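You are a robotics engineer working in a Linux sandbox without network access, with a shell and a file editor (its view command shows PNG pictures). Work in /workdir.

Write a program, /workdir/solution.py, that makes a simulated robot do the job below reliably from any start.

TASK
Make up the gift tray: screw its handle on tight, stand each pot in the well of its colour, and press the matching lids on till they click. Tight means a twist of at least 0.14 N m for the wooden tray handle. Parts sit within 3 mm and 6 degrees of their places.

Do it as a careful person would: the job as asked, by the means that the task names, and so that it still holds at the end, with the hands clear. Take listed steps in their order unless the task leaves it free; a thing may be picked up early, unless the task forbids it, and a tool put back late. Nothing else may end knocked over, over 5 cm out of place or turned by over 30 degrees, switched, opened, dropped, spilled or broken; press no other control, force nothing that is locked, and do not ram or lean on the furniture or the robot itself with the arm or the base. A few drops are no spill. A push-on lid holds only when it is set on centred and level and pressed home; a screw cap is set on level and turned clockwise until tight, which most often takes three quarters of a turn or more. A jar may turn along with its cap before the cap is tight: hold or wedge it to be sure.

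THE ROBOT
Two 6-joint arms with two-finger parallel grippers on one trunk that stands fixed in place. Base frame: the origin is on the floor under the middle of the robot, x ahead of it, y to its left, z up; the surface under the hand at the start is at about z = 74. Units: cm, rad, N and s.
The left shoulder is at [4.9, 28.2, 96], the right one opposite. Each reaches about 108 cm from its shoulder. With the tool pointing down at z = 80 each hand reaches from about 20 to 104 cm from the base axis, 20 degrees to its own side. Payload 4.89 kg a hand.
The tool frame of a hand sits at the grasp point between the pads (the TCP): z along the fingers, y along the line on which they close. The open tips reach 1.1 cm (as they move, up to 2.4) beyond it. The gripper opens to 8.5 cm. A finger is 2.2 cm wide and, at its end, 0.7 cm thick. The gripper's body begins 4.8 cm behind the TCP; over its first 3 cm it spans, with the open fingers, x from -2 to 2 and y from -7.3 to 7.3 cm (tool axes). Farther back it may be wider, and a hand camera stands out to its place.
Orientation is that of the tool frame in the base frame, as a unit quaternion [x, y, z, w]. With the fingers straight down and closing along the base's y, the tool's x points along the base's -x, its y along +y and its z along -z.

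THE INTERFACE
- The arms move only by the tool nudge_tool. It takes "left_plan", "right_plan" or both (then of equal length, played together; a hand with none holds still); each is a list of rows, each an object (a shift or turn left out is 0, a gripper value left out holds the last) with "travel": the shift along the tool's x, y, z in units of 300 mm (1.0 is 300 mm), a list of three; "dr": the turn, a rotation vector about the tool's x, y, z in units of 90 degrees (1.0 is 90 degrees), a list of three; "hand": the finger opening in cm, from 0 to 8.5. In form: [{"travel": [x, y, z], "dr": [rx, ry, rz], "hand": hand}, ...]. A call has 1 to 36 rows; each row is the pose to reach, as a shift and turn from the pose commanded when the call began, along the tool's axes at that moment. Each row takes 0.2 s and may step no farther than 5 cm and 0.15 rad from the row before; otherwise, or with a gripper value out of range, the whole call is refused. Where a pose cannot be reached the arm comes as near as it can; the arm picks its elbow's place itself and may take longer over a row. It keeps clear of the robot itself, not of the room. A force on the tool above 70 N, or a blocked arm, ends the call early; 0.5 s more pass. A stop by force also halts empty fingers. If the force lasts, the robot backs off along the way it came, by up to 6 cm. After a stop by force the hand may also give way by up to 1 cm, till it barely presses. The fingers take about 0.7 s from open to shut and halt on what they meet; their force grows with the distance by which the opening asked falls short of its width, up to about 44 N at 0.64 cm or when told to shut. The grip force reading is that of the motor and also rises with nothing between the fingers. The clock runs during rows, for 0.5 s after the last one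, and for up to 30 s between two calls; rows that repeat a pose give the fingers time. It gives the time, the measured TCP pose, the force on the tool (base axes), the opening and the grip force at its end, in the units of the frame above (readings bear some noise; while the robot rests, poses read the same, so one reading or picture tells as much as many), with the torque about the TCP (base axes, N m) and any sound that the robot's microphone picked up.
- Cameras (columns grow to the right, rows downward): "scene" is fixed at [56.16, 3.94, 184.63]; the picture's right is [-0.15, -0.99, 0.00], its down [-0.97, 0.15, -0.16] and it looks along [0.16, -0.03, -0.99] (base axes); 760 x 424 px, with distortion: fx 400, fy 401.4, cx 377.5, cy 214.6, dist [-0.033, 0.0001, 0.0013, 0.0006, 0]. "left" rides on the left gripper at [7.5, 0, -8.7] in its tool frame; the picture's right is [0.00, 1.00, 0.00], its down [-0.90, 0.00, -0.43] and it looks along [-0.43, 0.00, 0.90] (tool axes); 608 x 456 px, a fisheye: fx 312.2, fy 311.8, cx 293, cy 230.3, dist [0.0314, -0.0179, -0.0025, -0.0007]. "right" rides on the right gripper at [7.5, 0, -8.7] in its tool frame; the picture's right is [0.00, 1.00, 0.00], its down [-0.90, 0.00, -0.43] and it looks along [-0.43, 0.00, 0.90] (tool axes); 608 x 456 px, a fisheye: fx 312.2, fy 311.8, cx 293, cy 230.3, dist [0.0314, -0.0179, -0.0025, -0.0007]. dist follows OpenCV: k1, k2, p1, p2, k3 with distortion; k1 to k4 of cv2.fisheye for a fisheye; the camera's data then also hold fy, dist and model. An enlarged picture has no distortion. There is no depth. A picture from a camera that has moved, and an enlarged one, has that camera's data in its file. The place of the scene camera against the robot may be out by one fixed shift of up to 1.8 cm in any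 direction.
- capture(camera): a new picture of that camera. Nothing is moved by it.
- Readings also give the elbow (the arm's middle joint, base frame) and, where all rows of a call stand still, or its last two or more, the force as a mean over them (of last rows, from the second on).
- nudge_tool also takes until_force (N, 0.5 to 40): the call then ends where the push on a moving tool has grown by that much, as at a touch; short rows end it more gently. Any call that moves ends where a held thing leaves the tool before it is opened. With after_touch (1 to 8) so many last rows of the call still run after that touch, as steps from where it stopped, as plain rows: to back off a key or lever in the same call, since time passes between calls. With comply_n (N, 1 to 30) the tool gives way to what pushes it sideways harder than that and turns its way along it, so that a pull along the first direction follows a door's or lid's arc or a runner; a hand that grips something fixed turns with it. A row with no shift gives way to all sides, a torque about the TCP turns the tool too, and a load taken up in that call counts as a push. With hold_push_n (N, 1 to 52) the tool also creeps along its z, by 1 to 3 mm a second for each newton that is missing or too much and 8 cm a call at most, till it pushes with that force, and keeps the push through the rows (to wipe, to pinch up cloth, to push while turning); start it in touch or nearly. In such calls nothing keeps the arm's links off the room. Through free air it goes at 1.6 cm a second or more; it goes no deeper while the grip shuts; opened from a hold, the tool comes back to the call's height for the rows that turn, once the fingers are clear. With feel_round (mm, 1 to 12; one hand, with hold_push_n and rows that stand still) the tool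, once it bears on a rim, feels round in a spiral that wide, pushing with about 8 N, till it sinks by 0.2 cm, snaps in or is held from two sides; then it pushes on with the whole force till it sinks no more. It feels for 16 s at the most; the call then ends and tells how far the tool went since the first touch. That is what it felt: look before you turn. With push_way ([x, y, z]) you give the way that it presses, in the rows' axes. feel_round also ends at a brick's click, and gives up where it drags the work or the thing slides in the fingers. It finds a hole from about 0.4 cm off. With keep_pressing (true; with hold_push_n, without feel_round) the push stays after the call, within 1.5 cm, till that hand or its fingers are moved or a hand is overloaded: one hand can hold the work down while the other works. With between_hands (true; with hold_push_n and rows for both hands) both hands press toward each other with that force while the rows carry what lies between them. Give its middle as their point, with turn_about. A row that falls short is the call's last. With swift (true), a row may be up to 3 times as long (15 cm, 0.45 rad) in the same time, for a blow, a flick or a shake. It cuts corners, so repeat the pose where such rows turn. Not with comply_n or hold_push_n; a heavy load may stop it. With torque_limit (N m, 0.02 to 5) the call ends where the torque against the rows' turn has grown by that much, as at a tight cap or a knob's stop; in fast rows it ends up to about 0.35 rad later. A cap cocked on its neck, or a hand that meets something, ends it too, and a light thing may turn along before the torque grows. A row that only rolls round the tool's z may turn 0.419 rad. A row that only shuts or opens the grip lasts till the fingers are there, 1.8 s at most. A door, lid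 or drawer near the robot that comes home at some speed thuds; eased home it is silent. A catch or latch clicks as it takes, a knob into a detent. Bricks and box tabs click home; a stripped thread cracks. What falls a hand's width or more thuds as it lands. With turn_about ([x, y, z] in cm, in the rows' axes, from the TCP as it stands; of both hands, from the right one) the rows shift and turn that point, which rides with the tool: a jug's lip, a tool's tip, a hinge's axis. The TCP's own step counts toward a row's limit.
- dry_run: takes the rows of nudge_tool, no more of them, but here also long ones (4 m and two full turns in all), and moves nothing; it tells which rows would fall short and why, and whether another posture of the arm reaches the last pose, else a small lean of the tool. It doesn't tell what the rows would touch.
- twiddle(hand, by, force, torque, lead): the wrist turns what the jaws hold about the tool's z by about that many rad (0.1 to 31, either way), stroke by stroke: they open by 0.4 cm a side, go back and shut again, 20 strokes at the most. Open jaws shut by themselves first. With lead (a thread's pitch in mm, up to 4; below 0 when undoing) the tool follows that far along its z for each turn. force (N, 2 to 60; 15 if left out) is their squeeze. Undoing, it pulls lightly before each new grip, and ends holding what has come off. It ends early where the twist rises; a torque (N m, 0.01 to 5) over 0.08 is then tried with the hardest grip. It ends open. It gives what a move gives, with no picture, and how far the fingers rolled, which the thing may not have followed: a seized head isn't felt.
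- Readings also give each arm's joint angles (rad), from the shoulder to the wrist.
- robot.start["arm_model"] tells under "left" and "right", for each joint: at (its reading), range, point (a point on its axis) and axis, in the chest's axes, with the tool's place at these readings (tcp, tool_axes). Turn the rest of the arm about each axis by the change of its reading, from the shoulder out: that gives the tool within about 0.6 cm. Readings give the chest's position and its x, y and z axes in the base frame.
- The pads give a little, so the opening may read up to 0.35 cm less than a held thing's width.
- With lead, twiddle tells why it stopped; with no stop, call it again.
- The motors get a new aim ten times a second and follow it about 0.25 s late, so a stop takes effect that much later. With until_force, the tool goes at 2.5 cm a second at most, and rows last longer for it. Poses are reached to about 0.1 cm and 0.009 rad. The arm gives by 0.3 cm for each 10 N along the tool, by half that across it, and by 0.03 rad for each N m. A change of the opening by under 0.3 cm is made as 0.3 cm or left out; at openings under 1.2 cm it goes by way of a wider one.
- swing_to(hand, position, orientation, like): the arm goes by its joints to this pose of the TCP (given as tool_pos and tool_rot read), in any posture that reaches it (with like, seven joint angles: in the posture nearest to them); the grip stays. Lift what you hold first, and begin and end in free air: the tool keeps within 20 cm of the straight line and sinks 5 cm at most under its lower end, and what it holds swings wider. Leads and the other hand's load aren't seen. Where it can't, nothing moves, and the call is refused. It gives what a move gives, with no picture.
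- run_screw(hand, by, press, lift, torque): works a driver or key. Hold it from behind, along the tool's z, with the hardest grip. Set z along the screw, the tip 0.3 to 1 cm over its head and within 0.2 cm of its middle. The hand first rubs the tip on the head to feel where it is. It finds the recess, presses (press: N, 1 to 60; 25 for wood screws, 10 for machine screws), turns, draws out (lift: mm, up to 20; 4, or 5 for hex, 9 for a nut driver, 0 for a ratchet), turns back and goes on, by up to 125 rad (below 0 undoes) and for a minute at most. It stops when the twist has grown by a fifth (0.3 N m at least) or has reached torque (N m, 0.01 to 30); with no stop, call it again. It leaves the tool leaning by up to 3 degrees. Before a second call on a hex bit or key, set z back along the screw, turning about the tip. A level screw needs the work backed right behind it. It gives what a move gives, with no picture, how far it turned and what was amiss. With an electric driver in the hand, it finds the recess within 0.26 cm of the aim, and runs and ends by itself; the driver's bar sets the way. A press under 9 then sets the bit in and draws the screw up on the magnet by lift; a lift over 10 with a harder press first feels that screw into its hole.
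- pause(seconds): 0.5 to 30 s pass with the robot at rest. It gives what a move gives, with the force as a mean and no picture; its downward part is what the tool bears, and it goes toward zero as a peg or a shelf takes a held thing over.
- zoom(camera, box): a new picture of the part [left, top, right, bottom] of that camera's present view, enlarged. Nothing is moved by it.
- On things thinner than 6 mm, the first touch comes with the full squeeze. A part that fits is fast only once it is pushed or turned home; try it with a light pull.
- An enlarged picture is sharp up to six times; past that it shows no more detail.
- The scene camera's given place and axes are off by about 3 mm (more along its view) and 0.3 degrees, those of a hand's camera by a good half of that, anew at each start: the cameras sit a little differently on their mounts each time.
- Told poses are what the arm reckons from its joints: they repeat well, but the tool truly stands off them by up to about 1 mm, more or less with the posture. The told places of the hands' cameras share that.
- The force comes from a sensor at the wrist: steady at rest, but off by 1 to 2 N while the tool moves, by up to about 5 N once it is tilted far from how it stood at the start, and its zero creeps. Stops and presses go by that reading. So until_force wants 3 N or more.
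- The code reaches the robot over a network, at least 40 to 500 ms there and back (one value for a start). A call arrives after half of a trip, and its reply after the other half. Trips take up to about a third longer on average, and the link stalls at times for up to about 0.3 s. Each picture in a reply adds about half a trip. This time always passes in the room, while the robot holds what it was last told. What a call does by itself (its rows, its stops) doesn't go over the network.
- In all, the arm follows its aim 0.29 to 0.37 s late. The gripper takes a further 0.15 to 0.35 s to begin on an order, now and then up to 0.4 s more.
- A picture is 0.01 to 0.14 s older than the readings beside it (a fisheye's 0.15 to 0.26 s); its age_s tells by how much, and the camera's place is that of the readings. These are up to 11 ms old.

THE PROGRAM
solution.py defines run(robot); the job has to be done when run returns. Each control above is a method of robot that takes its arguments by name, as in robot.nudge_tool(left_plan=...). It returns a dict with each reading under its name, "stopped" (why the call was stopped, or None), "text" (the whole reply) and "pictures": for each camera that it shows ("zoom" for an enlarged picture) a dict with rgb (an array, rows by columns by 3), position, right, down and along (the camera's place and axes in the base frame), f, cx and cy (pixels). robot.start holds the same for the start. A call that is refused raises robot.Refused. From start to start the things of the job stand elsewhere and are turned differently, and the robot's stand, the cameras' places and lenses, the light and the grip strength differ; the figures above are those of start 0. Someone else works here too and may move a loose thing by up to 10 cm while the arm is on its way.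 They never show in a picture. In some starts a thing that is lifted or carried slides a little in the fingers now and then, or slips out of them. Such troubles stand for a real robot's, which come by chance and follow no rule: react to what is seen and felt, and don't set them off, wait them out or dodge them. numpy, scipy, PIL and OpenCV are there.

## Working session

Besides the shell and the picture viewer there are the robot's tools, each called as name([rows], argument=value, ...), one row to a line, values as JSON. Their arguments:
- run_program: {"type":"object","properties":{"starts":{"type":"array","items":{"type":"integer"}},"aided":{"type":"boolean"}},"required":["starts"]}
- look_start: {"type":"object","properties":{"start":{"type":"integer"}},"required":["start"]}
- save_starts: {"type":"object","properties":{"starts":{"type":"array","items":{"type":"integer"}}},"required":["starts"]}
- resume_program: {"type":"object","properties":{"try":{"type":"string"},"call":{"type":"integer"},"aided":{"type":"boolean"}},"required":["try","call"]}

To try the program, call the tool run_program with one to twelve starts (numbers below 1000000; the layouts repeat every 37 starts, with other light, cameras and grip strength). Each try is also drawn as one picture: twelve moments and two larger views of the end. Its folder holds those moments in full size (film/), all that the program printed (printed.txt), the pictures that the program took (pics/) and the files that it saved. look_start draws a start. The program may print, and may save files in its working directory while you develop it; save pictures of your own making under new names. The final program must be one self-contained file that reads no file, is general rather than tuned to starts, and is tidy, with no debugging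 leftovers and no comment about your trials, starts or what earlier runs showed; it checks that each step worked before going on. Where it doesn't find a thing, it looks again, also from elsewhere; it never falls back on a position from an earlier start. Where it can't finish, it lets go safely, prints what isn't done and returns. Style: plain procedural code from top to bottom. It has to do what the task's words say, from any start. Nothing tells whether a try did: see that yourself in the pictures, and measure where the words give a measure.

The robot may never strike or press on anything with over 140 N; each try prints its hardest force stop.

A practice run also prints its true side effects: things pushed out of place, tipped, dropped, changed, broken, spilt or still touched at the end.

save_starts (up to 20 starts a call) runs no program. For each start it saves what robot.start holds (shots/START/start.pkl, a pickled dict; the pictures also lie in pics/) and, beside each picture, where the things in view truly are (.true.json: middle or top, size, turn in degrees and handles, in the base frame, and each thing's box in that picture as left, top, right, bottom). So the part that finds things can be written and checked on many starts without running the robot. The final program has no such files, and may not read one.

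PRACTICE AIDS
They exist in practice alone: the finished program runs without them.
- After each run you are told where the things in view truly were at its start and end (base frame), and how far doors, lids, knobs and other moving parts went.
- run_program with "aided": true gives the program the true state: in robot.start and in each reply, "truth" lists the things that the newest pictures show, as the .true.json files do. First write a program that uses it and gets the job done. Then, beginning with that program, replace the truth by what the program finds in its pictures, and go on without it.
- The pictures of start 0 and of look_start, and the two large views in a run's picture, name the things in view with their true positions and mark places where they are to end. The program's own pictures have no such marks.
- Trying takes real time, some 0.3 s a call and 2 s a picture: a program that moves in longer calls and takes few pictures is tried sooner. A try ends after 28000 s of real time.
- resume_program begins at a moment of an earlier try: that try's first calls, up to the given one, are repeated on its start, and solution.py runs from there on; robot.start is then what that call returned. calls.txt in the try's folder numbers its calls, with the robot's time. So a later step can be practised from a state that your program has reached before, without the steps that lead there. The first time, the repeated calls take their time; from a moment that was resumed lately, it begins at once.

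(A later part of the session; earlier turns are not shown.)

```bash
cd /workdir; wc -l src/*.py; cat src/1_model.py src/2_see.py
```

```text
  195 src/1_model.py
  327 src/2_see.py
  265 src/3_move.py
  190 src/4_look.py
  353 src/5_job.py
 1330 total
"""Makes up the gift tray: screws the handle on, stands the pots in their wells, presses the lids on.

Units are cm, rad and N. A pose is a 4 x 4 matrix. The handle, the pots and the lids are round
about their own z, which starts at their foot; the tray's frame lies in the middle of its top.
"""
import itertools
from collections import Counter

import cv2
import numpy as np
from scipy.ndimage import maximum_filter
from scipy.optimize import least_squares, linear_sum_assignment
from scipy.sparse import coo_array
from scipy.sparse.csgraph import dijkstra
from scipy.spatial import cKDTree
from scipy.spatial.transform import Rotation

X, Y, Z = np.eye(3)
ORIGIN = np.zeros(3)
SIDES = {'left': 1, 'right': -1}

# The furniture and the tray.
TABLE_TOP, TABLE_DEPTH, TABLE_WIDTH = 74.0, 64.0, 87.0
CARD_WIDTH, CARD_HEIGHT, CARD_LEAN = 42.0, 24.0, 0.7
TRAY_TOP, TRAY_RADIUS, STUD_TOP = 76.0, 13.2, 78.3
DOT_RING, DOT_RADIUS, WELL_RING = 4.54, 0.95, 8.52

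# The colours, in the order of the card, with rough RGB values.
COLOURS = {'purple': (95, 50, 125), 'yellow': (215, 175, 40), 'blue': (45, 90, 175), 'red': (180, 45, 45),
           'black': (45, 45, 48), 'white': (210, 210, 205), 'orange': (215, 105, 35), 'green': (55, 130, 65)}
WOOD = (80, 49, 32)
HANDLE = ('handle', 'wooden')
PARTS = [HANDLE] + [(kind, colour) for kind in ('pot', 'lid') for colour in COLOURS]

# Each kind of part: its radius along its axis, and the height of its foot over the tray's top when seated.
PROFILE = {'handle': np.array([(0, 1.5), (1.6, 1.5), (2.2, 0.88), (3.7, 0.82), (5.15, 0.78), (6.9, 0.98),
                               (7.72, 1.6), (9.4, 1.6), (9.6, 1.5), (9.9, 0.85)]),
           'pot': np.array([(0, 2.1), (4.25, 2.37)]),
           'lid': np.array([(0, 2.73), (1.1, 2.73), (1.22, 2.62)])}
LENGTH = {kind: profile[-1, 0] for kind, profile in PROFILE.items()}
SEAT_HEIGHT = {'handle': 0.0, 'pot': -1.27, 'lid': 2.12}

# The slants of its axis at which each kind lies still, and one from which a lid on its edge drops right side up.
RESTS = {'handle': (1.559, 0), 'pot': (1.51, 0), 'lid': (0, np.pi)}
ON_EDGE = 1.2

# For each kind: its width, the opening that passes round it, and the opening asked to hold it.
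WIDTH = {'handle': 3.2, 'pot': 4.6, 'lid': 5.44}
OPENING = {'handle': 4.8, 'pot': 6.0, 'lid': 6.5}
SQUEEZE = {'handle': 2.4, 'pot': 4.0, 'lid': 4.9}

# How high a load is carried over the table, and how high anything passes over other things.
CARRY_HEIGHT, OVERHEAD = 2.0, 1.2
HOVER = {'handle': 3.6, 'pot': 2.5, 'lid': 2.4}

# The least score at which a part counts as found, by the scene camera and from near by.
FAR_SCORE = {'handle': 0.38, 'pot': 0.33, 'lid': 0.45}
NEAR_SCORE = {'handle': 0.38, 'pot': 0.35, 'lid': 0.42}

state = {}      # the robot, its last reading and its cameras
things = {}     # the pose of the table, the card, the tray and each part that has been found
loads = {}      # for a hand that holds a part: the part and its pose in the tool's frame
seated = set()  # parts that sit in their places
done = set()    # parts that also are tight or have clicked


# ---------------------------------------------------------------- geometry

def shift(vector):
    vector = np.asarray(vector, float)
    pose = np.tile(np.eye(4), vector.shape[:-1] + (1, 1))
    pose[..., :3, 3] = vector
    return pose


def turn(axis, angle=1.0):
    vector = np.multiply.outer(angle, axis)
    pose = shift(0 * vector)
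    pose[..., :3, :3] = Rotation.from_rotvec(vector).as_matrix()
    return pose


def placed(pose, points):
    return points @ pose[..., :3, :3].swapaxes(-1, -2) + pose[..., None, :3, 3]


def place(pose):
    return pose[..., :3, 3]


def rotation_vector(pose):
    return Rotation.from_matrix(pose[..., :3, :3]).as_rotvec()


def slant(pose):
    """The angle between a pose's z and the vertical."""
    return np.arccos(np.clip(pose[2, 2], -1, 1))


def apart(a, b):
    return np.linalg.norm((place(a) - place(b))[..., :2], axis=-1)


def middle_of(kind, pose):
    return place(pose @ shift(LENGTH[kind] / 2 * Z))


def circle(radius, centre=ORIGIN, count=48):
    angles = np.arange(count) * 2 * np.pi / count
    return centre + radius * np.stack([np.cos(angles), np.sin(angles), 0 * angles], -1)


def rings(circles, count):
    """A wire shape: short strokes along level circles, each given by its radius and centre."""
    points = np.array([circle(radius, centre, count) for radius, centre in circles])
    along = np.roll(points, -1, 1) - np.roll(points, 1, 1)
    return np.stack([points, points + along / 100], 2).reshape(-1, 2, 3)


def lines(corners, count):
    """A wire shape: short strokes along the lines from corner to corner."""
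    corners = np.array(corners, float)
    shares = ((np.arange(count) + 0.5) / count)[:, None] + [0, 0.001]
    return np.vstack([a + shares[..., None] * (b - a) for a, b in zip(corners, corners[1:])])


def solid(profile):
    """A solid shape: a stack of circles."""
    heights = np.union1d(profile[:, 0], np.arange(0, profile[-1, 0], 0.15))
    return np.array([circle(np.interp(h, *profile.T), h * Z, 90) for h in heights])


def arcs(*circles):
    """Strokes along circles for a camera that lies toward x, and from which end of the axis each stroke shows.

    Each circle has a height, a radius and a mark for its near and its far half: 1 shows from the top end,
    -1 from the foot end, 0 from both and None never.
    """
    circles = np.array(circles, float)
    strokes = rings([(radius, height * Z) for height, radius in circles[:, :2]], 22)
    marks = np.where(circle(1, count=22)[:, 0] > 0, circles[:, 2:3], circles[:, 3:]).ravel()
    return strokes[np.isfinite(marks)], marks[np.isfinite(marks)]


def sketch(kind, *circles):
    """These arcs together with the two flanks of a part."""
    strokes, marks = arcs(*circles)
    heights = np.arange(0.2, LENGTH[kind] - 0.1, 0.4)[:, None] + [0, 0.006]
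    radii = np.interp(heights, *PROFILE[kind].T)
    flanks = np.vstack([np.stack([0.14 * radii, side * radii, heights], -1) for side in (0.99, -0.99)])
    return np.vstack([strokes, flanks]), np.append(marks, np.zeros(len(flanks)))


def middle_height(kind, tilts):
    """How high the middle of a slanted part is above its lowest point."""
    heights, radii = PROFILE[kind].T
    outer = np.multiply.outer
    return np.max(outer(np.sin(tilts), radii) + outer(np.cos(tilts), LENGTH[kind] / 2 - heights), -1)


def resting(kind, tilt, yaws=(0,)):
    """The poses of a slanted part that touches the floor with its middle over the origin."""
    return turn(Z, np.array(yaws)) @ shift(middle_height(kind, tilt) * Z) @ turn(Y, tilt) @ shift(-LENGTH[kind] / 2 * Z)


BODY = {kind: solid(profile) for kind, profile in PROFILE.items()}
OUTLINE = {kind: body[[*range(0, len(body) - 4, 8), -1], ::6].reshape(-1, 3) for kind, body in BODY.items()}
DOT_PLACES = circle(DOT_RING, count=8)
DOT = rings([(DOT_RADIUS, ORIGIN)], 40)
DOTS = rings([(DOT_RADIUS, centre) for centre in DOT_PLACES], 20)
WELL_PLACES = circle(WELL_RING, count=8)
TRAY_NEAR = np.vstack([DOTS, rings([(2.34, centre - 0.15 * Z) for centre in WELL_PLACES], 24)])
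TRAY = np.vstack([DOTS[::2], lines(circle(TRAY_RADIUS, count=16)[[*range(1, 16, 2), 1]], 10)])
TABLE = lines([(x, y * TABLE_WIDTH / 2, 0) for x, y in ((40, 1), (0, 1), (0, -1), (40, -1))], 30)
CARD = lines([(z * CARD_LEAN, y * CARD_WIDTH / 2, z) for z, y in ((8, 1), (0, 1), (0, -1), (8, -1))], 30)
LOOKS = {'handle': BODY['handle'], 'lid': BODY['lid'],
         'pot': rings([(radius, 4.25 * Z) for radius in (1.105, 2.22, 2.37)], 40)}
FAR_LOOKS = dict(LOOKS, pot=rings([(radius, 4.25 * Z) for radius in (1.105, 2.1)], 40))
SKETCH = {'handle': sketch('handle', (0, 1.5, 0, -1), (1.6, 1.5, None, 1), (7.72, 1.6, None, -1), (9.5, 1.55, None, 1)),
          'pot': sketch('pot', (0, 2.1, 0, -1), (1.76, 2.25, 0, None), (3.05, 2.33, 0, None), (4.03, 2.37, 0, None),
                        (4.25, 2.38, 0, 1), (4.25, 2.22, 1, 1), (4.25, 1.105, 1, 1)),
          'lid': sketch('lid', (0.03, 2.72, 0, -1), (1.19, 2.72, 0, 1))}
PAINT = {'handle': arcs((0.8, 0.4, 0, None), (4.5, 0.4, 0, None), (8.5, 0.4, 0, None)),
         'pot': arcs((2, 2.27, 0, None), (2.8, 2.32, 0, None), (4.25, 0.7, 1, 1)),
         'lid': arcs((0.6, 2.2, 0, 0), (0.6, 1.2, 0, None))}
HOLLOW = arcs((0.2, 2.45, None, 0), (0.45, 2.2, None, 0), (1.1, 2.3, None, 0))
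DOWN = turn(Y, np.pi)
SPINS = turn(Z, np.radians(np.arange(0, 360, 4)))

# The ways to put a part on the table, the best first. From each of them it can be taken on to the one before.
COMPASS = np.radians(np.arange(0, 360, 30))
STANCES = {'handle': [resting('handle', RESTS['handle'][0], COMPASS)],
           'pot': [resting('pot', 0), resting('pot', RESTS['pot'][0], COMPASS[5:8])],
           'lid': [resting('lid', 0), resting('lid', ON_EDGE, COMPASS), resting('lid', np.pi)]}


# ---------------------------------------------------------------- pictures

def posed(picture):
    """The picture with its camera's place and axes as one pose."""
    pose = shift(picture['position'])
    pose[:3, :3] = np.transpose([picture['right'], picture['down'], picture['along']])
    return dict(picture, pose=pose)


def project(picture, points):
    x, y, z = np.moveaxis((points - place(picture['pose'])) @ picture['pose'][:3, :3], -1, 0)
    if picture.get('model') == 'fisheye':
        r = np.hypot(x, y) + 1e-9
        angle = np.arctan2(r, z)
        scale = angle * np.polyval([*picture['dist'][::-1], 1], angle ** 2) / r
        u, v = x * scale, y * scale
    else:
        u, v = x / np.maximum(z, 1e-3), y / np.maximum(z, 1e-3)
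        if 'dist' in picture:
            k1, k2, p1, p2, k3 = picture['dist']
            r2 = u * u + v * v
            scale = np.polyval([k3, k2, k1, 1], r2)
            u, v = (u * scale + 2 * p1 * u * v + p2 * (r2 + 2 * u * u),
                    v * scale + 2 * p2 * u * v + p1 * (r2 + 2 * v * v))
    return np.stack([picture['f'] * u + picture['cx'], picture.get('fy', picture['f']) * v + picture['cy']], -1)


def back_project(view, pixels, height):
    """The points at a given height that a pinhole picture shows at these pixels."""
    flat = (pixels - np.array([view['cx'], view['cy']])) / view['f']
    rays = flat @ view['pose'][:3, :2].T + view['pose'][:3, 2]
    return place(view['pose']) + rays * (height - view['pose'][2, 3]) / rays[..., 2:]


def sample(image, pixels):
    pixels = np.asarray(pixels, np.float32)
    return cv2.remap(image, pixels[..., 0], pixels[..., 1], cv2.INTER_LINEAR)


def pixels_per_cm(picture, pose):
    return picture['f'] / np.linalg.norm(place(pose) - place(picture['pose']))


def shadow(picture, body, pose):
    """The mask of the pixels that a solid covers."""
    mask = np.zeros(picture['rgb'].shape[:2], np.uint8)
    pixels = np.round(np.clip(project(picture, placed(pose, body)), -5000, 5000) * 8).astype(np.int32)
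    for low, high in zip(pixels, pixels[1:]):
        cv2.fillConvexPoly(mask, cv2.convexHull(np.vstack([low, high])), 1, shift=3)
    return mask


def contour(picture, shape, pose):
    """The points of a shape that show as edges, and the direction across each edge in the picture."""
    pixels = project(picture, placed(pose, shape))
    if shape.shape[1] == 2:
        points, normals = shape[:, 0], (pixels[:, 1] - pixels[:, 0])[:, ::-1] * [1, -1]
    else:
        soft = cv2.GaussianBlur(shadow(picture, shape, pose).astype(np.float32), (0, 0), 2)
        normals = np.stack([sample(cv2.Sobel(soft, -1, *d), pixels) for d in ((1, 0), (0, 1))], -1)
        depth = sample(soft, pixels)
        rim = np.argwhere((depth < 0.72) & (np.linalg.norm(normals, axis=-1) > 0.5))
        rim = rim[np.argsort(depth[tuple(rim.T)])]
        cells = pixels[tuple(rim.T)] // max(3, 0.2 * pixels_per_cm(picture, pose))
        keep = tuple(rim[np.unique(cells, axis=0, return_index=True)[1]].T)
        points, normals = shape[keep], normals[keep]
    return points, (normals / np.linalg.norm(normals, axis=1, keepdims=True)).astype(np.float32)


def slopes(picture, blur):
    """The change of each colour along the rows and the columns, as a share of the brightness round about."""
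    image = picture['rgb'].astype(np.float32)
    smooth, around = cv2.GaussianBlur(image, (0, 0), blur), cv2.blur(image, (int(blur * 12) | 1,) * 2) + 25
    return [cv2.Sobel(smooth, -1, *d, scale=blur * 2.5 / 8) / around for d in ((1, 0), (0, 1))]


def edge_score(gx, gy, nx, ny):
    """Near 1 where the colour changes along the normal, near 0 where it is even, else below 0."""
    across = np.linalg.norm(gx * nx + gy * ny, axis=-1)
    along = np.linalg.norm(gy * nx - gx * ny, axis=-1)
    return (across - along) / (across + along + 0.15)


def match(picture, shape, pose, shifts, turns=(), steps=(0.15, 0.05, 0.015), hidden=None):
    """Fits a shape to the picture's edges, from coarse to fine, and gives its pose and a score.

    shifts and turns list the directions and axes in which it is free, each with its range.
    """
    spans = [span for _, span in [*shifts, *turns]]
    middle = shape.mean((0, 1))
    lever = np.sqrt(np.mean(np.sum((shape - middle) ** 2, -1)))
    for step in steps:
        points, normals = contour(picture, shape, pose)
        if hidden is not None and len(points):
            free = sample(1 - hidden, project(picture, placed(pose, points))[None])[0] > 0
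            points, normals = points[free], normals[free]
        if len(points) < 12:
            return pose, 0.0
        sizes = [step] * len(shifts) + [step / lever] * len(turns)
        grid = np.array(list(itertools.product(*[np.arange(-np.ceil(span / size), np.ceil(span / size) + 1) * size
                                                 for span, size in zip(spans, sizes)])))
        pivot = placed(pose, middle)[0]
        poses = shift(-pivot) @ pose
        for (axis, _), angles in zip(turns, grid.T[len(shifts):]):
            poses = turn(axis, angles) @ poses
        poses = shift(pivot + grid[:, :len(shifts)] @ np.array([way for way, _ in shifts])) @ poses
        gx, gy = slopes(picture, max(1.2, 0.6 * step * pixels_per_cm(picture, pose)))
        scores = []
        for part in np.array_split(poses, len(poses) // 3000 + 1):
            pixels = project(picture, placed(part, points))
            scores.extend(edge_score(sample(gx, pixels), sample(gy, pixels), normals[:, :1], normals[:, 1:]).mean(1))
        pose, spans = poses[np.argmax(scores)], [1.3 * size for size in sizes]
    return pose, float(np.max(scores))


def level(span):
    return [(X, span), (Y, span)]


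# ---------------------------------------------------------------- finding things on the whole table

def top_view(pictures):
    """Joins pictures taken from one place into one that looks straight down on the work area."""
    scale, far, left, rows, columns = 8, 122, 66, 600, 1080
    position = place(pictures[0]['pose'])
    view = posed({'position': position, 'right': -Y, 'down': -X, 'along': -Z, 'f': scale * (position[2] - TRAY_TOP),
                  'cx': scale * (left - position[1]), 'cy': scale * (far - position[0])})
    ground = back_project(view, np.stack(np.meshgrid(range(columns), range(rows)), -1), TRAY_TOP)
    total, weights = 0, 1e-6
    for picture in pictures:
        pixels = project(picture, ground)
        weight = np.clip(np.minimum(pixels, picture['rgb'].shape[1::-1] - pixels - 1).min(-1, keepdims=True), 0, 20)
        total, weights = total + weight * sample(picture['rgb'].astype(np.float32), pixels), weights + weight
    view['rgb'] = (total / weights).astype(np.float32)
    gx, gy = slopes(view, 1.5)
    view['edges'] = [edge_score(gx, gy, float(np.cos(a)), float(np.sin(a))) for a in np.arange(16) * np.pi / 16]
    return view


def search(view, shape, stances, count):
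    """The best places on the table for a shape that stands in any of these ways."""
    rows, columns = view['rgb'].shape[:2]
    centre = back_project(view, np.array([columns, rows]) / 2, TRAY_TOP) * [1, 1, 0]
    maps, middles = [], []
    for stance in stances:
        pose = shift(centre) @ stance
        points, normals = contour(view, shape, pose)
        points = placed(pose, points)
        offsets = np.round(project(view, points) - project(view, points.mean(0))).astype(int)
        bins = np.round(np.arctan2(normals[:, 1], normals[:, 0]) / np.pi * 16).astype(int) % 16
        maps.append(sum(np.roll(view['edges'][k], -offset[::-1], (0, 1)) for k, offset in zip(bins, offsets))
                    / len(points))
        middles.append(points.mean(0) - centre)
    best = np.max(maps, 0)
    peaks = np.argwhere(best == maximum_filter(best, 25))
    found = []
    for row, column in peaks[np.argsort(-best[tuple(peaks.T)])]:
        k = np.argmax([scores[row, column] for scores in maps])
        point = back_project(view, np.array([column, row]), middles[k][2])
        if 'table' not in things or room_on_table(point) > -2:
            found.append(shift(point - middles[k]) @ stances[k])
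        if len(found) == count:
            break
    return found


def room_on_table(points):
    """How far these points lie inside the table's edges and clear of the card."""
    x, y, _ = np.moveaxis(points - place(things['table']), -1, 0)
    card = (points - place(things['card'])) @ things['card'][:3, :3]
    return np.min([x, TABLE_DEPTH - x, TABLE_WIDTH / 2 - abs(y),
                   np.maximum(-card[..., 0], abs(card[..., 1]) - CARD_WIDTH / 2)], 0)


def colour_at(picture, pose, centre, radius):
    points = np.array([circle(share * radius, centre, 12) for share in (0.3, 0.7, 1)])
    return np.log(np.median(sample(picture['rgb'], project(picture, placed(pose, points))), (0, 1)) + 10)


def colour_gap(a, b):
    """How unlike two colours are; brightness counts for less than hue."""
    brighter = np.mean(a - b, -1)
    return np.linalg.norm(a - b - brighter[..., None], axis=-1) + 0.4 * abs(brighter)


def find_tray(view):
    """Finds the tray, and by its dots the colour of each well and how these colours look."""
    stances = shift(TRAY_TOP * Z) @ turn(Z, np.radians(np.arange(0, 45, 3)))
    pose, score = match(view, TRAY, search(view, TRAY, stances, 1)[0], level(0.4), [(Z, 0.05)])
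    if score < 0.2:
        return False
    dots = np.array([colour_at(view, pose, centre, 0.6) for centre in DOT_PLACES])
    if 'wells' not in state:
        named = np.log(np.array(list(COLOURS.values())) + 10)
        wells = linear_sum_assignment(colour_gap((named - named.mean(0))[:, None], dots - dots.mean(0)))[1]
        state['wells'] = dict(zip(COLOURS, wells))
        state['palette'] = dots
    eighths = np.argmin([colour_gap(np.roll(dots, -k, 0), state['palette']).sum() for k in range(8)])
    set_tray(pose @ turn(Z, eighths * np.pi / 4))
    return True


def set_tray(pose):
    for part in seated:
        things[part] = pose @ np.linalg.inv(things['tray']) @ things[part]
    things['tray'] = pose


def seat(part):
    kind, colour = part
    centre = ORIGIN if kind == 'handle' else WELL_PLACES[state['wells'][colour]]
    return things['tray'] @ shift(centre + SEAT_HEIGHT[kind] * Z)


def find_furniture(view):
    x, y, _ = place(things['tray'])
    table, _ = match(view, TABLE, shift([x - 22, y, TABLE_TOP]), [(X, 14), (Y, 22)], [(Z, 0.03)], (0.5, 0.15))
    card, _ = match(view, CARD, table @ shift(42 * X), level(7), [(Z, 0.15)], (0.3, 0.1))
    things.update(table=table, card=card)


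def find_parts(view, kind):
    """Finds the parts of one kind that are neither seated nor known yet, and tells them apart by colour."""
    sought = [part for part in PARTS if part[0] == kind and part not in things]
    if not sought:
        return
    stances = resting(kind, RESTS[kind][0], np.arange(48) * np.pi / 24) if kind == 'handle' else resting(kind, 0)
    found = [match(view, FAR_LOOKS[kind], pose, level(0.6), [(Z, 0.08)] * (kind == 'handle'), (0.15, 0.05))
             for pose in search(view, FAR_LOOKS[kind], shift(TABLE_TOP * Z) @ stances, len(sought) + 6)]
    found = [(pose, score) for pose, score in found if score > FAR_SCORE[kind] and apart(pose, things['tray']) > 13]
    costs = np.zeros((len(sought), len(found)))
    for (i, (_, colour)), (j, (pose, score)) in itertools.product(enumerate(sought), enumerate(found)):
        costs[i, j] = -2 * score
        if colour in COLOURS:
            seen = colour_at(view, pose, LENGTH[kind] * Z, 0.7)
            costs[i, j] += colour_gap(seen, state['palette'][state['wells'][colour]])
    for i, j in zip(*linear_sum_assignment(costs)):
        things[sought[i]] = found[j][0]


# ---------------------------------------------------------------- finding one part, however it lies

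def facing(picture, kind, middles, axes):
    """The poses of a part with these middles and axes and its x toward the camera, and how far its top faces that."""
    toward = place(picture['pose']) - middles
    across = np.cross(axes, toward)
    across /= np.linalg.norm(across, axis=-1, keepdims=True)
    poses = shift(middles - axes * LENGTH[kind] / 2)
    poses[..., :3, :3] = np.stack([np.cross(across, axes), across, axes], -1)
    return poses, np.sum(toward * axes, -1, keepdims=True) / np.linalg.norm(toward, axis=-1, keepdims=True)


def stroke_scores(picture, gradients, drawing, poses, above):
    """How well the strokes that show lie on the picture's edges, for each pose."""
    strokes, marks = drawing
    starts, ends = [project(picture, placed(poses, strokes[:, k])).astype(np.float32) for k in (0, 1)]
    lengths = np.linalg.norm(ends - starts, axis=-1) + 1e-9
    dx, dy = np.moveaxis((ends - starts) / lengths[..., None], -1, 0)[..., None]
    scores = edge_score(*[sample(gradient, starts) for gradient in gradients], dy, -dx)
    return np.average(scores, 1, lengths * np.clip((marks == 0) + 2 * marks * above, 0, 1))


def likeness(picture, tint, kind, middles, axes, step):
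    """How well each guess at a part's middle and axis agrees with a picture's edges and with the part's colour."""
    blur = max(1.2, 0.6 * step * pixels_per_cm(picture, shift(middles.mean(0))))
    gradients = slopes(picture, blur)
    colours = np.log(cv2.GaussianBlur(picture['rgb'].astype(np.float32), (0, 0), 2) + 10)
    paint = cv2.GaussianBlur(np.exp(-(colour_gap(colours, tint) / 0.4) ** 2), (0, 0), blur)
    spots, marks = PAINT[kind]
    scores = []
    for batch in np.array_split(np.arange(len(axes)), len(axes) // 2000 + 1):
        poses, above = facing(picture, kind, middles[batch], axes[batch])
        painted = np.average(sample(paint, project(picture, placed(poses, spots[:, 0]))), 1, marks * above >= 0)
        scores.extend(stroke_scores(picture, gradients, SKETCH[kind], poses, above) * np.minimum(0.3 + 2 * painted, 1))
    return np.array(scores)


def guesses(kind, point, count=70000):
    """Middles and axes of a part that lies or leans anywhere round a point."""
    random = state['random']
    tilts = np.where(random.random(count) < 0.4, np.arccos(random.uniform(-1, 1, count)),
                     random.choice(RESTS[kind], count, p=(0.85, 0.15)))
    middles = point + random.uniform(-11, 11, (count, 3))
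    by_tray = apart(shift(middles), things['tray']) < TRAY_RADIUS + 1
    floors = TABLE_TOP + by_tray * random.uniform(0, 5 if kind == 'lid' else 2.3, count)
    middles[:, 2] = floors + middle_height(kind, tilts)
    return middles, (turn(Z, random.uniform(0, 2 * np.pi, count)) @ turn(Y, tilts))[:, :3, 2]


def settled(kind, middle, axis):
    """The pose of a part; where it is about at rest on the table or the tray, exactly that."""
    tilt, yaw = np.arccos(axis[2]), np.arctan2(axis[1], axis[0])
    for floor, rest in itertools.product((TABLE_TOP, TRAY_TOP), RESTS[kind]):
        pose = shift([*middle[:2], floor]) @ resting(kind, rest, [yaw])[0]
        if abs(tilt - rest) < 0.12 and abs(middle_of(kind, pose)[2] - middle[2]) < 0.3:
            return pose
    return shift(middle) @ turn(Z, yaw) @ turn(Y, tilt) @ shift(-LENGTH[kind] / 2 * Z)


def shows_hollow(picture, middle, axis):
    """Above 0 where the picture speaks for a lid's open side facing along this axis, below 0 for the other way."""
    above = facing(picture, 'lid', middle, axis)[1][0]
    seen_face = facing(picture, 'lid', middle[None], np.sign(above) * axis[None])
    return above * (stroke_scores(picture, slopes(picture, 1.2), HOLLOW, *seen_face)[0] - 0.18)


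def fit_anyhow(pictures, tint, kind, point):
    """The pose and the score of a part in several pictures. The best of many guesses are refined step by step."""
    taken = cKDTree([ORIGIN] + [middle_of(part[0], things[part]) for part in PARTS if part in things])
    middles, axes = [values[None] for values in guesses(kind, point)]
    for step, keep in zip(np.geomspace(0.4, 0.02, 12), np.geomspace(400, 8, 12).astype(int)):
        scores = np.mean([likeness(picture, tint, kind, middles.reshape(-1, 3), axes.reshape(-1, 3), step)
                          for picture in pictures], 0).reshape(axes.shape[:2]) - (taken.query(middles)[0] < 1.5)
        columns = np.argsort(-scores.max(0))[:keep]
        best = scores.argmax(0)[columns], columns
        noise = state['random'].normal(0, 0.6 * step, (2, min(6000 // keep, 200), keep, 3))
        noise[:, 0] = 0
        middles, axes = middles[best] + noise[0], axes[best] + noise[1] / 2.5
        axes /= np.linalg.norm(axes, axis=-1, keepdims=True)
        axes[1::6] *= -1
        middles[..., 2] = np.maximum(middles[..., 2], TABLE_TOP - 0.08 + middle_height(kind, np.arccos(axes[..., 2])))
    middle, axis = middles[0, 0], axes[0, 0]
    if kind == 'lid' and sum(shows_hollow(picture, middle, axis) for picture in pictures) > 0:
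        axis = -axis
    return settled(kind, middle, axis), scores.max()
```

```bash
cd /workdir; cat src/3_move.py src/4_look.py
```

```text
# ---------------------------------------------------------------- room and reach

def finger_reach(gap):
    """How far the fingertips stand out beyond the TCP."""
    return np.sqrt(5.715 ** 2 - (gap / 2 - 0.6) ** 2) - 3.32


def hand_points(gap):
    """Points on the outside of the gripper and its camera, in the tool's frame."""
    half, tip = gap / 2, finger_reach(gap)
    finger = [(1.1, half, tip), (1.1, half + 0.7, tip), (0.7, half + 1.3, tip - 0.7)]
    finger += lines([finger[-1], (1.4, half + 3.3, tip - 4.2),
                     (1.4, min(7.0, 6.1 + 0.14 * gap), -6 - 0.33 * gap)], 6)[:, 0].tolist()
    palm = [(2, y, -4.8) for y in (0, 2, 4)]
    gripper = np.vstack([np.array(finger + palm) * [x, y, 1] for x in (-1, 0, 1) for y in (-1, 1)])
    boxes = list(itertools.product((-5.5, -3.3, 6.3, 8, 9.8), (-2, 0, 2), (-8.3, -11.7)))
    return np.vstack([gripper, boxes, circle(3.8, -10.3 * Z, 12), circle(4.5, -17 * Z, 12), circle(6, -24 * Z, 12)])


def obstacles(cloud, skip):
    """Upright prisms that stand for the tray and the parts near these points: how far off each is, and its top."""
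    prisms, cylinders = [], []
    if 'tray' in things:
        sides = circle(1, count=8)[:4] @ things['tray'][:3, :3].T
        outward = abs((cloud - place(things['tray'])) @ sides.T).max(-1)
        prisms.append((outward - TRAY_RADIUS * np.cos(np.pi / 8), TRAY_TOP))
        cylinders.append((place(things['tray']), 1.2, STUD_TOP))
    for part in PARTS:
        if part in things and part not in skip:
            for height, radius in PROFILE[part[0]]:
                centre = placed(things[part], height * Z)[0]
                cylinders.append((centre, radius, centre[2] + radius * np.sin(slant(things[part]))))
    x, y, _ = np.moveaxis(cloud, -1, 0)
    low, high = cloud.min((0, 1)), cloud.max((0, 1))
    return prisms + [(np.hypot(x - centre[0], y - centre[1]) - radius, top) for centre, radius, top in cylinders
                     if np.all(np.maximum(low - centre, centre - high)[:2] < radius + 4)]


def off_card(cloud):
    """How far these points lie in front of the card's face, beside it and above it."""
    behind, aside, up = np.moveaxis(placed(np.linalg.inv(things['card']), cloud), -1, 0)
    return np.array([0.8 * (up * CARD_LEAN - behind), abs(aside) - CARD_WIDTH / 2, up - CARD_HEIGHT]) - 0.7


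def clearances(poses, points, skip=()):
    """For each pose, how near these points come to the table, the card, the tray and each bit of each part."""
    cloud = placed(poses, points)
    gaps = [cloud[..., 2] - TABLE_TOP, off_card(cloud).max(0)]
    gaps += [np.maximum(distance, cloud[..., 2] - top) for distance, top in obstacles(cloud, skip)]
    return np.min(gaps, -1).T


def lift_needed(poses, points, skip, height, margin):
    """By how much each pose has to rise for these points to be that high above the table and to pass over all else."""
    cloud = placed(poses, points)
    lifts = TABLE_TOP + height - cloud[..., 2]
    if 'card' in things:
        before, beside, above = off_card(cloud) - margin
        lifts = np.maximum(lifts, np.where(beside < 0, np.minimum(-before / (0.8 * CARD_LEAN), -above), -np.inf))
    for distance, top in obstacles(cloud, skip):
        lifts = np.maximum(lifts, np.where(distance < margin, top + OVERHEAD - cloud[..., 2], -np.inf))
    return lifts.max(-1)


def arm_base(side):
    return np.array([6, 42 * SIDES[side], 96])


def posture(side, poses):
    """The arm's spare reach, the roll of its wrist and the height of the forearm's end at these tool poses."""
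    mirror = np.array([1, SIDES[side], 1])
    along, across = poses[..., :3, 2] * mirror, poses[..., :3, 0] * mirror
    wrist = (place(poses) - arm_base(side)) * mirror - 24.2 * along
    distance = np.maximum(np.linalg.norm(wrist[..., :2], axis=-1), 13.5)
    heading = np.arctan2(wrist[..., 1], wrist[..., 0]) + np.arcsin(13.4 / distance)
    ahead = turn(Z, heading)[..., :3, :3]
    link = np.cross(ahead[..., 1], along)
    link /= np.linalg.norm(link, axis=-1, keepdims=True)
    end = wrist + 10 * link
    spare = 81.7 - np.hypot(np.sum(end * ahead[..., 0], -1), end[..., 2])
    roll = np.arctan2(np.sum(np.cross(link, across) * along, -1), np.sum(link * across, -1))
    return spare, roll, end[..., 2] + arm_base(side)[2]


def within_reach(side, poses):
    """The poses, drawn toward the arm's base where they lie beyond its reach."""
    for _ in range(3):
        inward = (arm_base(side) - place(poses)) * [1, 1, 0]
        missing = np.maximum(0.4 - posture(side, poses)[0], 0)
        poses = shift(inward * (missing / np.linalg.norm(inward, axis=-1))[..., None]) @ poses
    return poses


def best_pose(side, poses, gap, skip=()):
    """The cost and the index of the tool pose that leaves the most room and reach. An impossible one costs inf."""
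    spare, roll, forearm = posture(side, poses)
    spare = np.minimum(spare, posture(side, shift(3 * Z) @ poses)[0])
    costs = 2 * np.exp(-np.maximum(spare, 0) / 2) + 0.03 * roll ** 2 + 0.1 * abs(roll - posture(side, tool(side))[1])
    able = (spare > 0.5) & (abs(roll) < 2.75) & (forearm > TABLE_TOP + 11.5)
    able &= (poses[:, 2, 2] < -0.35) & (abs(poses[:, 2, 1]) < 0.13)
    costs[~able] = np.inf
    if able.any():
        room = clearances(poses[able], hand_points(gap), skip)
        costs[able] += np.where(room.min(1) > 0.1, np.exp(-room / 0.6).sum(1), np.inf)
    return costs.min(), costs.argmin()


# ---------------------------------------------------------------- moving

def act(control, **arguments):
    reply = getattr(state['robot'], control)(**arguments)
    if 'left_tool_pos' in reply:
        state['reading'] = reply
    if 'snap' in str(reply.get('heard')) and state['part'][0] == 'lid':
        seated.add(state['part'])
        done.add(state['part'])
    return reply


def tool(side):
    position, quaternion = state['reading'][side + '_tool_pos'], state['reading'][side + '_tool_rot']
    return shift(position + state['offset'][side]) @ turn(Rotation.from_quat(quaternion).as_rotvec())


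def finger_gap(side):
    return state['reading'][side + '_finger_gap']


def set_fingers(side, gap):
    act('nudge_tool', **{side + '_plan': [{'hand': gap}] * 3})
    state['asked'][side] = gap


def holds(side, kind):
    return state['asked'][side] + 0.15 < finger_gap(side) < WIDTH[kind] + 0.3


def unload(side):
    part, held = loads.pop(side)
    things[part] = tool(side) @ held
    return part


def follow(side, path, touch=None):
    """Moves through these poses. With touch (N) it stops where it meets something, and tells whether it did."""
    poses = [tool(side)]
    for goal in path:
        start = poses[-1]
        way, twist = place(goal) - place(start), rotation_vector(np.linalg.inv(start) @ goal)
        count = np.ceil(max(np.linalg.norm(way) / (1.6 if side in loads else 4), np.linalg.norm(twist) / 0.125, 1))
        poses += [shift(share * way) @ start @ turn(twist, share) for share in np.arange(1, count + 1) / count]
    poses = within_reach(side, np.array(poses[1:]))
    for first in range(0, len(poses), 22):
        plan = [{'travel': (place(row) / 30).tolist(), 'dr': (rotation_vector(row) / (np.pi / 2)).tolist()}
                for row in np.linalg.inv(tool(side)) @ poses[first:first + 22]]
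        stopped = act('nudge_tool', **{side + '_plan': plan}, **({'until_force': touch} if touch else {}))['stopped']
        if side in loads and not holds(side, loads[side][0][0]):
            raise RuntimeError('the %s %s slipped out of the fingers' % unload(side)[::-1])
        if stopped and touch:
            return True
        if stopped:
            raise RuntimeError('the %s arm was stopped: %s' % (side, stopped))
    return False


def blend(start, goal, laps, stations):
    """A pose for each station: an x, a y and a share of the way, by which the height, the yaw and the lean change."""
    ends = []
    for pose in (start, goal):
        quaternion = Rotation.from_matrix((pose @ DOWN)[:3, :3]).as_quat()
        yaw = 2 * np.arctan2(quaternion[2], quaternion[3])
        ends.append(np.array([pose[2, 3], *rotation_vector(turn(Z, -yaw) @ pose @ DOWN), yaw]))
    change = ends[1] - ends[0]
    change[4] = (change[4] + np.pi) % (2 * np.pi) - np.pi + 2 * np.pi * laps
    values = ends[0] + stations[:, 2:] * change
    return shift(np.hstack([stations[:, :2], values[:, :1]])) @ turn(Z, values[:, 4]) @ turn(values[:, 1:4]) @ DOWN


def way_round(side, goal, laps, points):
    """Stations of a way on which a load stays low over the bare table for as long as it can."""
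    part, held = loads[side]
    ends = place(np.array([tool(side), goal]))[:, :2]
    (x0, y0), (x1, y1) = ends.min(0) - 16, ends.max(0) + 16
    spots = np.vstack([ends, np.mgrid[x0:x1:1.5, y0:y1:1.5].reshape(2, -1).T])
    far = np.linalg.norm(spots[:, None] - ends, axis=-1)
    stations = np.column_stack([spots, far[:, 0] / (far.sum(1) + 1e-6)])
    stations[1, 2] = 1
    poses = blend(tool(side), goal, laps, stations)
    lifts = lift_needed(poses, points, [part], CARRY_HEIGHT, np.minimum(0.5 + far.min(1, keepdims=True) / 4, 1.7))
    excess = placed(poses, points)[..., 2].min(1) + lifts - TABLE_TOP - CARRY_HEIGHT
    spare, roll, _ = posture(side, poses)
    costs = (1 + 6 * (excess > 0.1) + 2 * excess + 3 * np.maximum(4 - room_on_table(place(poses @ held)), 0)
             + 100 * ((spare < 0.5) | (abs(roll) > 2.85)))
    a, b = cKDTree(spots).query_pairs(3.5, output_type='ndarray').T
    steps = coo_array(((costs[a] + costs[b]) * (np.linalg.norm(spots[a] - spots[b], axis=1) + 0.01), (a, b)),
                      (len(spots),) * 2)
    onward = dijkstra(steps, directed=False, indices=1, return_predecessors=True)[1]
    way = [0]
    while way[-1] != 1:
        way.append(onward[way[-1]])
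    return stations[way]


def travel(side, goal):
    """Goes to the goal, or to a free place right above it. A load is carried low, so that it cannot fall far."""
    points, skip, height, pace = hand_points(finger_gap(side)), [], 7, 3
    if side in loads:
        part, held = loads[side]
        points = np.vstack([points, placed(held, OUTLINE[part[0]])])
        skip, height, pace = [part], CARRY_HEIGHT, 1.3
    start = tool(side)
    for laps in (0, 1, -1):
        stations = np.array([[*place(start)[:2], 0], [*place(goal)[:2], 1]])
        marks = blend(start, goal, laps, np.linspace(*stations, 30))
        swing = np.linalg.norm(rotation_vector(np.linalg.inv(marks[:-1]) @ marks[1:]), axis=1).sum()
        if side in loads and apart(start, goal) > 3:
            stations = way_round(side, goal, laps, points)
        rows = np.linalg.norm(np.diff(stations, axis=0) * [1 / pace, 1 / pace, swing / 0.115], axis=1) + 1e-3
        rows = np.append(0, np.cumsum(rows))
        even = np.linspace(0, rows[-1], int(rows[-1]) + 2)
        stations = np.transpose([np.interp(even, rows, values) for values in stations.T])
        path = within_reach(side, blend(start, goal, laps, stations))
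        roll = posture(side, path)[1]
        if abs(roll[1:]).max() < 2.9 and abs(np.diff(roll)).max() < 1:
            break
    else:
        raise RuntimeError('the %s arm has no clear way' % side)
    margins = np.minimum(0.4 + np.minimum(apart(path, start), apart(path, goal)) / 4, 1.2)
    needed = path[:, 2, 3] + lift_needed(path, points, skip, height, margins[:, None])
    needed[-1] = max(needed[-1], goal[2, 3])
    end = shift((needed[-1] - path[-1, 2, 3]) * Z) @ path[-1]
    wanted = min(start[2, 3], goal[2, 3]) if side in loads else path[:, 2, 3]
    path[:, 2, 3] = np.maximum(maximum_filter(needed, 3), wanted)
    for leg in (path[:1], path[1:], end[None]):
        if len(leg) > 1 or np.linalg.norm(place(leg[0]) - place(tool(side))) > 0.1:
            follow(side, leg)


def lower(side, goal, beyond, care):
    """Comes straight down on the goal, slowly for the last few cm (care), and on beyond it until it touches.

    Gives the height above the goal at which it touched something, or None.
    """
    start = place(tool(side))[2] - place(goal)[2]
    heights = [*np.arange(start, care, -1.5)[1:], *np.linspace(care, -beyond, int((care + beyond) / 0.2) + 1)]
    if follow(side, shift(np.outer(heights, Z)) @ goal, touch=4):
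        return place(tool(side))[2] - place(goal)[2]
    return None


def press(side, force):
    act('nudge_tool', **{side + '_plan': [{}] * 6}, hold_push_n=force, keep_pressing=True,
        push_way=(-tool(side)[2, :3]).tolist())


def park(side):
    goal = shift([36, 46 * SIDES[side], 102]) @ DOWN
    if np.linalg.norm(place(goal) - place(tool(side))) > 2:
        travel(side, goal)


def other(side):
    return 'left' if side == 'right' else 'right'


# ---------------------------------------------------------------- looking

def corrected(picture, camera):
    picture = posed(picture)
    return dict(picture, pose=shift(state['offset'][camera]) @ picture['pose'] @ state['error'][camera])


def look(side, *clouds):
    """An enlarged picture from a hand's camera that shows all these points."""
    lens = state['lens'][side]
    pixels = project(dict(lens, pose=tool(side) @ lens['mount']), np.vstack([c.reshape(-1, 3) for c in clouds]))
    size = np.array(lens['rgb'].shape[1::-1])
    low = np.clip(pixels.min(0) - 35, 0, size - 100)
    high = np.clip(pixels.max(0) + 35, low + 100, size)
    return corrected(act('zoom', camera=side, box=[int(v) for v in (*low, *high)])['pictures']['zoom'], side)


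def look_at(side, point, distance, radius, yaw, way, lean):
    """Takes a picture of all that lies round a point, with the hand turned by yaw and leaning one way."""
    outward = point - arm_base(side)
    heading = np.arctan2(outward[1], outward[0])
    leaning = turn(turn(Z, heading + way)[:3, 1], -lean)
    travel(side, shift(point) @ leaning @ turn(Z, heading + yaw) @ DOWN @ shift([-3, 0, -distance]))
    return look(side, circle(radius, point))


def whole(part, pose=None):
    return placed(things[part] if pose is None else pose, BODY[part[0]])


def read_view(view):
    if 'tray' not in things or state['tray lost']:
        state['tray lost'] = not find_tray(view)
    if 'tray' in things and 'table' not in things:
        find_furniture(view)
    if 'tray' in things:
        for kind in PROFILE:
            find_parts(view, kind)


def survey():
    """Finds the tray and the loose parts with the scene camera, or else with the hands' cameras."""
    state['before'].update(things)
    for part in set(PARTS) - seated:
        things.pop(part, None)
    state['tray lost'] = True
    height, width = state['lens']['scene']['rgb'].shape[:2]
    boxes = [[x, y, x + width // 2 + 10, y + height // 2 + 10]
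             for x in (0, width // 2 - 10) for y in (0, height // 2 - 10)]
    read_view(top_view([corrected(act('zoom', camera='scene', box=box)['pictures']['zoom'], 'scene') for box in boxes]))
    for side, x, y in (('left', 72, 0), ('left', 72, 25), ('right', 72, -25)):
        if not state['tray lost']:
            break
        set_fingers(side, 8.5)
        travel(side, shift([x, y, 102]) @ DOWN)
        read_view(top_view([corrected(act('capture', camera=side)['pictures'][side], side)]))
        park(side)
    if state['tray lost']:
        raise RuntimeError('the tray is not to be seen')


def sight_dots(side, view):
    """Looks at the tray from one side, and gives the picture, the dots' pixels and which dots were seen."""
    picture = look_at(side, place(things['tray']), 13, 6.5, *view)
    pose, score = match(picture, DOTS, things['tray'], level(2.8), [(Z, 0.1)], (0.3, 0.1))
    if score < 0.2:
        raise RuntimeError('the tray is not where it was')
    dots = [match(picture, DOT, pose @ shift(centre), level(0.4), steps=(0.08, 0.02, 0.005)) for centre in DOT_PLACES]
    state['tints'][side].append([colour_at(picture, dot, ORIGIN, 0.6) for dot, _ in dots])
    return picture, np.array([project(picture, place(dot)) for dot, _ in dots]), np.array([s > 0.35 for _, s in dots])


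def dot_errors(values, sightings):
    """The misfit of a camera's error (six values) and a tray's shift and turn (four values), in units of its noise."""
    dots = placed(shift(values[6:9]) @ things['tray'] @ turn(Z, values[9]), DOT_PLACES)
    errors = [values[:3] / 0.2, values[3:6] / 0.005]
    for picture, pixels, seen in sightings:
        picture = dict(picture, pose=picture['pose'] @ shift(values[:3]) @ turn(values[3:6]))
        errors.append((project(picture, dots) - pixels)[seen].ravel() / pixels_per_cm(picture, things['tray']) / 0.02)
    return np.concatenate(errors)


def calibrate(side):
    """Finds how a hand's camera truly sits, from views of the tray, and brings it into line with the other cameras."""
    park(other(side))
    sightings = [sight_dots(side, view)
                 for view in ((0, 0, 0), (1.5, 0, 0.45), (2.4, 1.2, 0.3), (-0.8, 0, 0.3), (-2.2, -1.2, 0.3))]
    fit = least_squares(dot_errors, np.zeros(10), args=[sightings], loss='soft_l1', x_scale='jac')
    if len(fit.fun) < 50 or np.median(abs(fit.fun)) > 1.5:
        raise RuntimeError('the views of the tray do not agree')
    state['error'][side] = shift(fit.x[:3]) @ turn(fit.x[3:6])
    slip = fit.x[6:9] * ([0, 0, 0] if state['calibrated'] else [1, 1, 0])
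    for name in things:
        things[name] = shift(slip) @ things[name]
    set_tray(things['tray'] @ turn(Z, fit.x[9]))
    state['offset']['scene'] = state['offset']['scene'] + slip
    state['offset'][side] = slip - fit.x[6:9]
    state['calibrated'].add(side)


def tint_of(side, colour):
    """How a colour looks to a hand's camera."""
    dots = np.median(state['tints'][side], 0)
    if colour in COLOURS:
        return dots[state['wells'][colour]]
    return np.log(np.array(WOOD) + 10) + dots.mean(0) - np.log(np.array(list(COLOURS.values())) + 10).mean(0)


def inspect(part, point):
    """Looks round a point from three sides, and gives the likeliest pose of a part there and its score."""
    side = min(SIDES, key=lambda side: np.linalg.norm(point - arm_base(side)))
    point = np.array([*point[:2], TRAY_TOP])
    park(other(side))
    set_fingers(side, 8.5)
    views = np.array([(0, 0, 0), (1.4, 0.9, 0.4), (-1.4, -0.9, 0.4)]) + state['random'].uniform(-0.3, 0.3) * (X + Y)
    pictures = [look_at(side, point, 18, 10, *view) for view in views]
    return fit_anyhow(pictures, tint_of(side, part[1]), part[0], point)


def find_closely(part):
    """Finds out how a part lies: where it is thought to be, else where it last was, else anywhere on the table."""
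    kind = part[0]
    clues = [middle_of(kind, pose) for pose in (things.pop(part, None), state['before'].get(part)) if pose is not None]
    areas = [place(things['table']) + [x, y, 0] for x in (9, 21, 33) for y in np.linspace(-35, 35, 6)]
    areas.sort(key=lambda point: np.linalg.norm(point - (clues[-1] if clues else place(things['tray']))))
    searched = [ORIGIN]
    for point in clues + areas:
        if apart(shift(searched), shift(point)).min() > 5:
            searched.append(point)
            pose, score = inspect(part, point)
            if score > 0.8 * NEAR_SCORE[kind] and apart(shift(middle_of(kind, pose)), shift(point)) > 4:
                pose, score = inspect(part, middle_of(kind, pose))
            if score > NEAR_SCORE[kind]:
                things[part] = pose
                return
    raise LookupError('the %s %s is nowhere to be seen' % part[::-1])


def hidden_by(picture, poses):
    mask = np.zeros(picture['rgb'].shape[:2], np.uint8)
    for part, pose in poses:
        mask |= shadow(picture, BODY[part[0]], pose)
    return cv2.dilate(mask, np.ones((7, 7), np.uint8))


def in_hand(side):
    return [(loads[side][0], tool(side) @ loads[side][1])] if side in loads else []


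def see_tray(side, picture):
    hidden = hidden_by(picture, [(part, things[part]) for part in seated] + in_hand(side))
    pose, score = match(picture, TRAY_NEAR, things['tray'], level(0.9), [(Z, 0.08)], hidden=hidden)
    if score < 0.28:
        raise RuntimeError('the tray is not where it was')
    set_tray(pose)


def see_part(side, picture, part, span):
    """Corrects the place of a part that rests at a known height."""
    kind, pose = part[0], things[part]
    shape, slanted = LOOKS[kind], np.sin(slant(pose)) > 0.4
    if kind == 'pot' and slant(pose) > 0.4:
        front, above = facing(picture, kind, middle_of(kind, pose), pose[:3, 2])
        strokes, marks = SKETCH[kind]
        shape = placed(np.linalg.inv(pose) @ front, strokes[(marks == 0) | (marks * above > 0.2)])
    pose, score = match(picture, shape, pose, level(span), [(Z, 0.15)] * int(slanted),
                        hidden=hidden_by(picture, in_hand(side)))
    if score < (0.2 if slanted else 0.28):
        raise RuntimeError('the %s %s is not where it was' % part[::-1])
    things[part] = pose


def see_load(side, picture):
    """Corrects the pose of a held part if it has clearly slid or swung between the fingers."""
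    part, held = loads[side]
    hand, shape = tool(side), LOOKS[part[0]]
    x, y, z = hand[:3, :3].T
    if part[0] == 'pot':
        squeezed = held[1, :3]
        shape = shape - (1 - (finger_gap(side) + 0.08) / 4.74) * np.multiply.outer(shape @ squeezed, squeezed)
    span, swing = (2.0, 0.55) if part == HANDLE else (1.1, 0.3)
    sliding = [(x, span), (y, 0.1), (z, span)]
    fits = [match(picture, shape, hand @ held, [(x, 0.05), (y, 0.1)], steps=(0.05, 0.015)),
            match(picture, shape, hand @ held, sliding),
            match(picture, shape, hand @ held, sliding, [(y, swing)])]
    pose, score = fits[np.argmax([score - doubt for (_, score), doubt in zip(fits, (0, 0.09, 0.17))])]
    if score < 0.22:
        raise RuntimeError('the %s %s is not seen between the fingers' % part[::-1])
    loads[side] = part, np.linalg.inv(hand) @ pose
```

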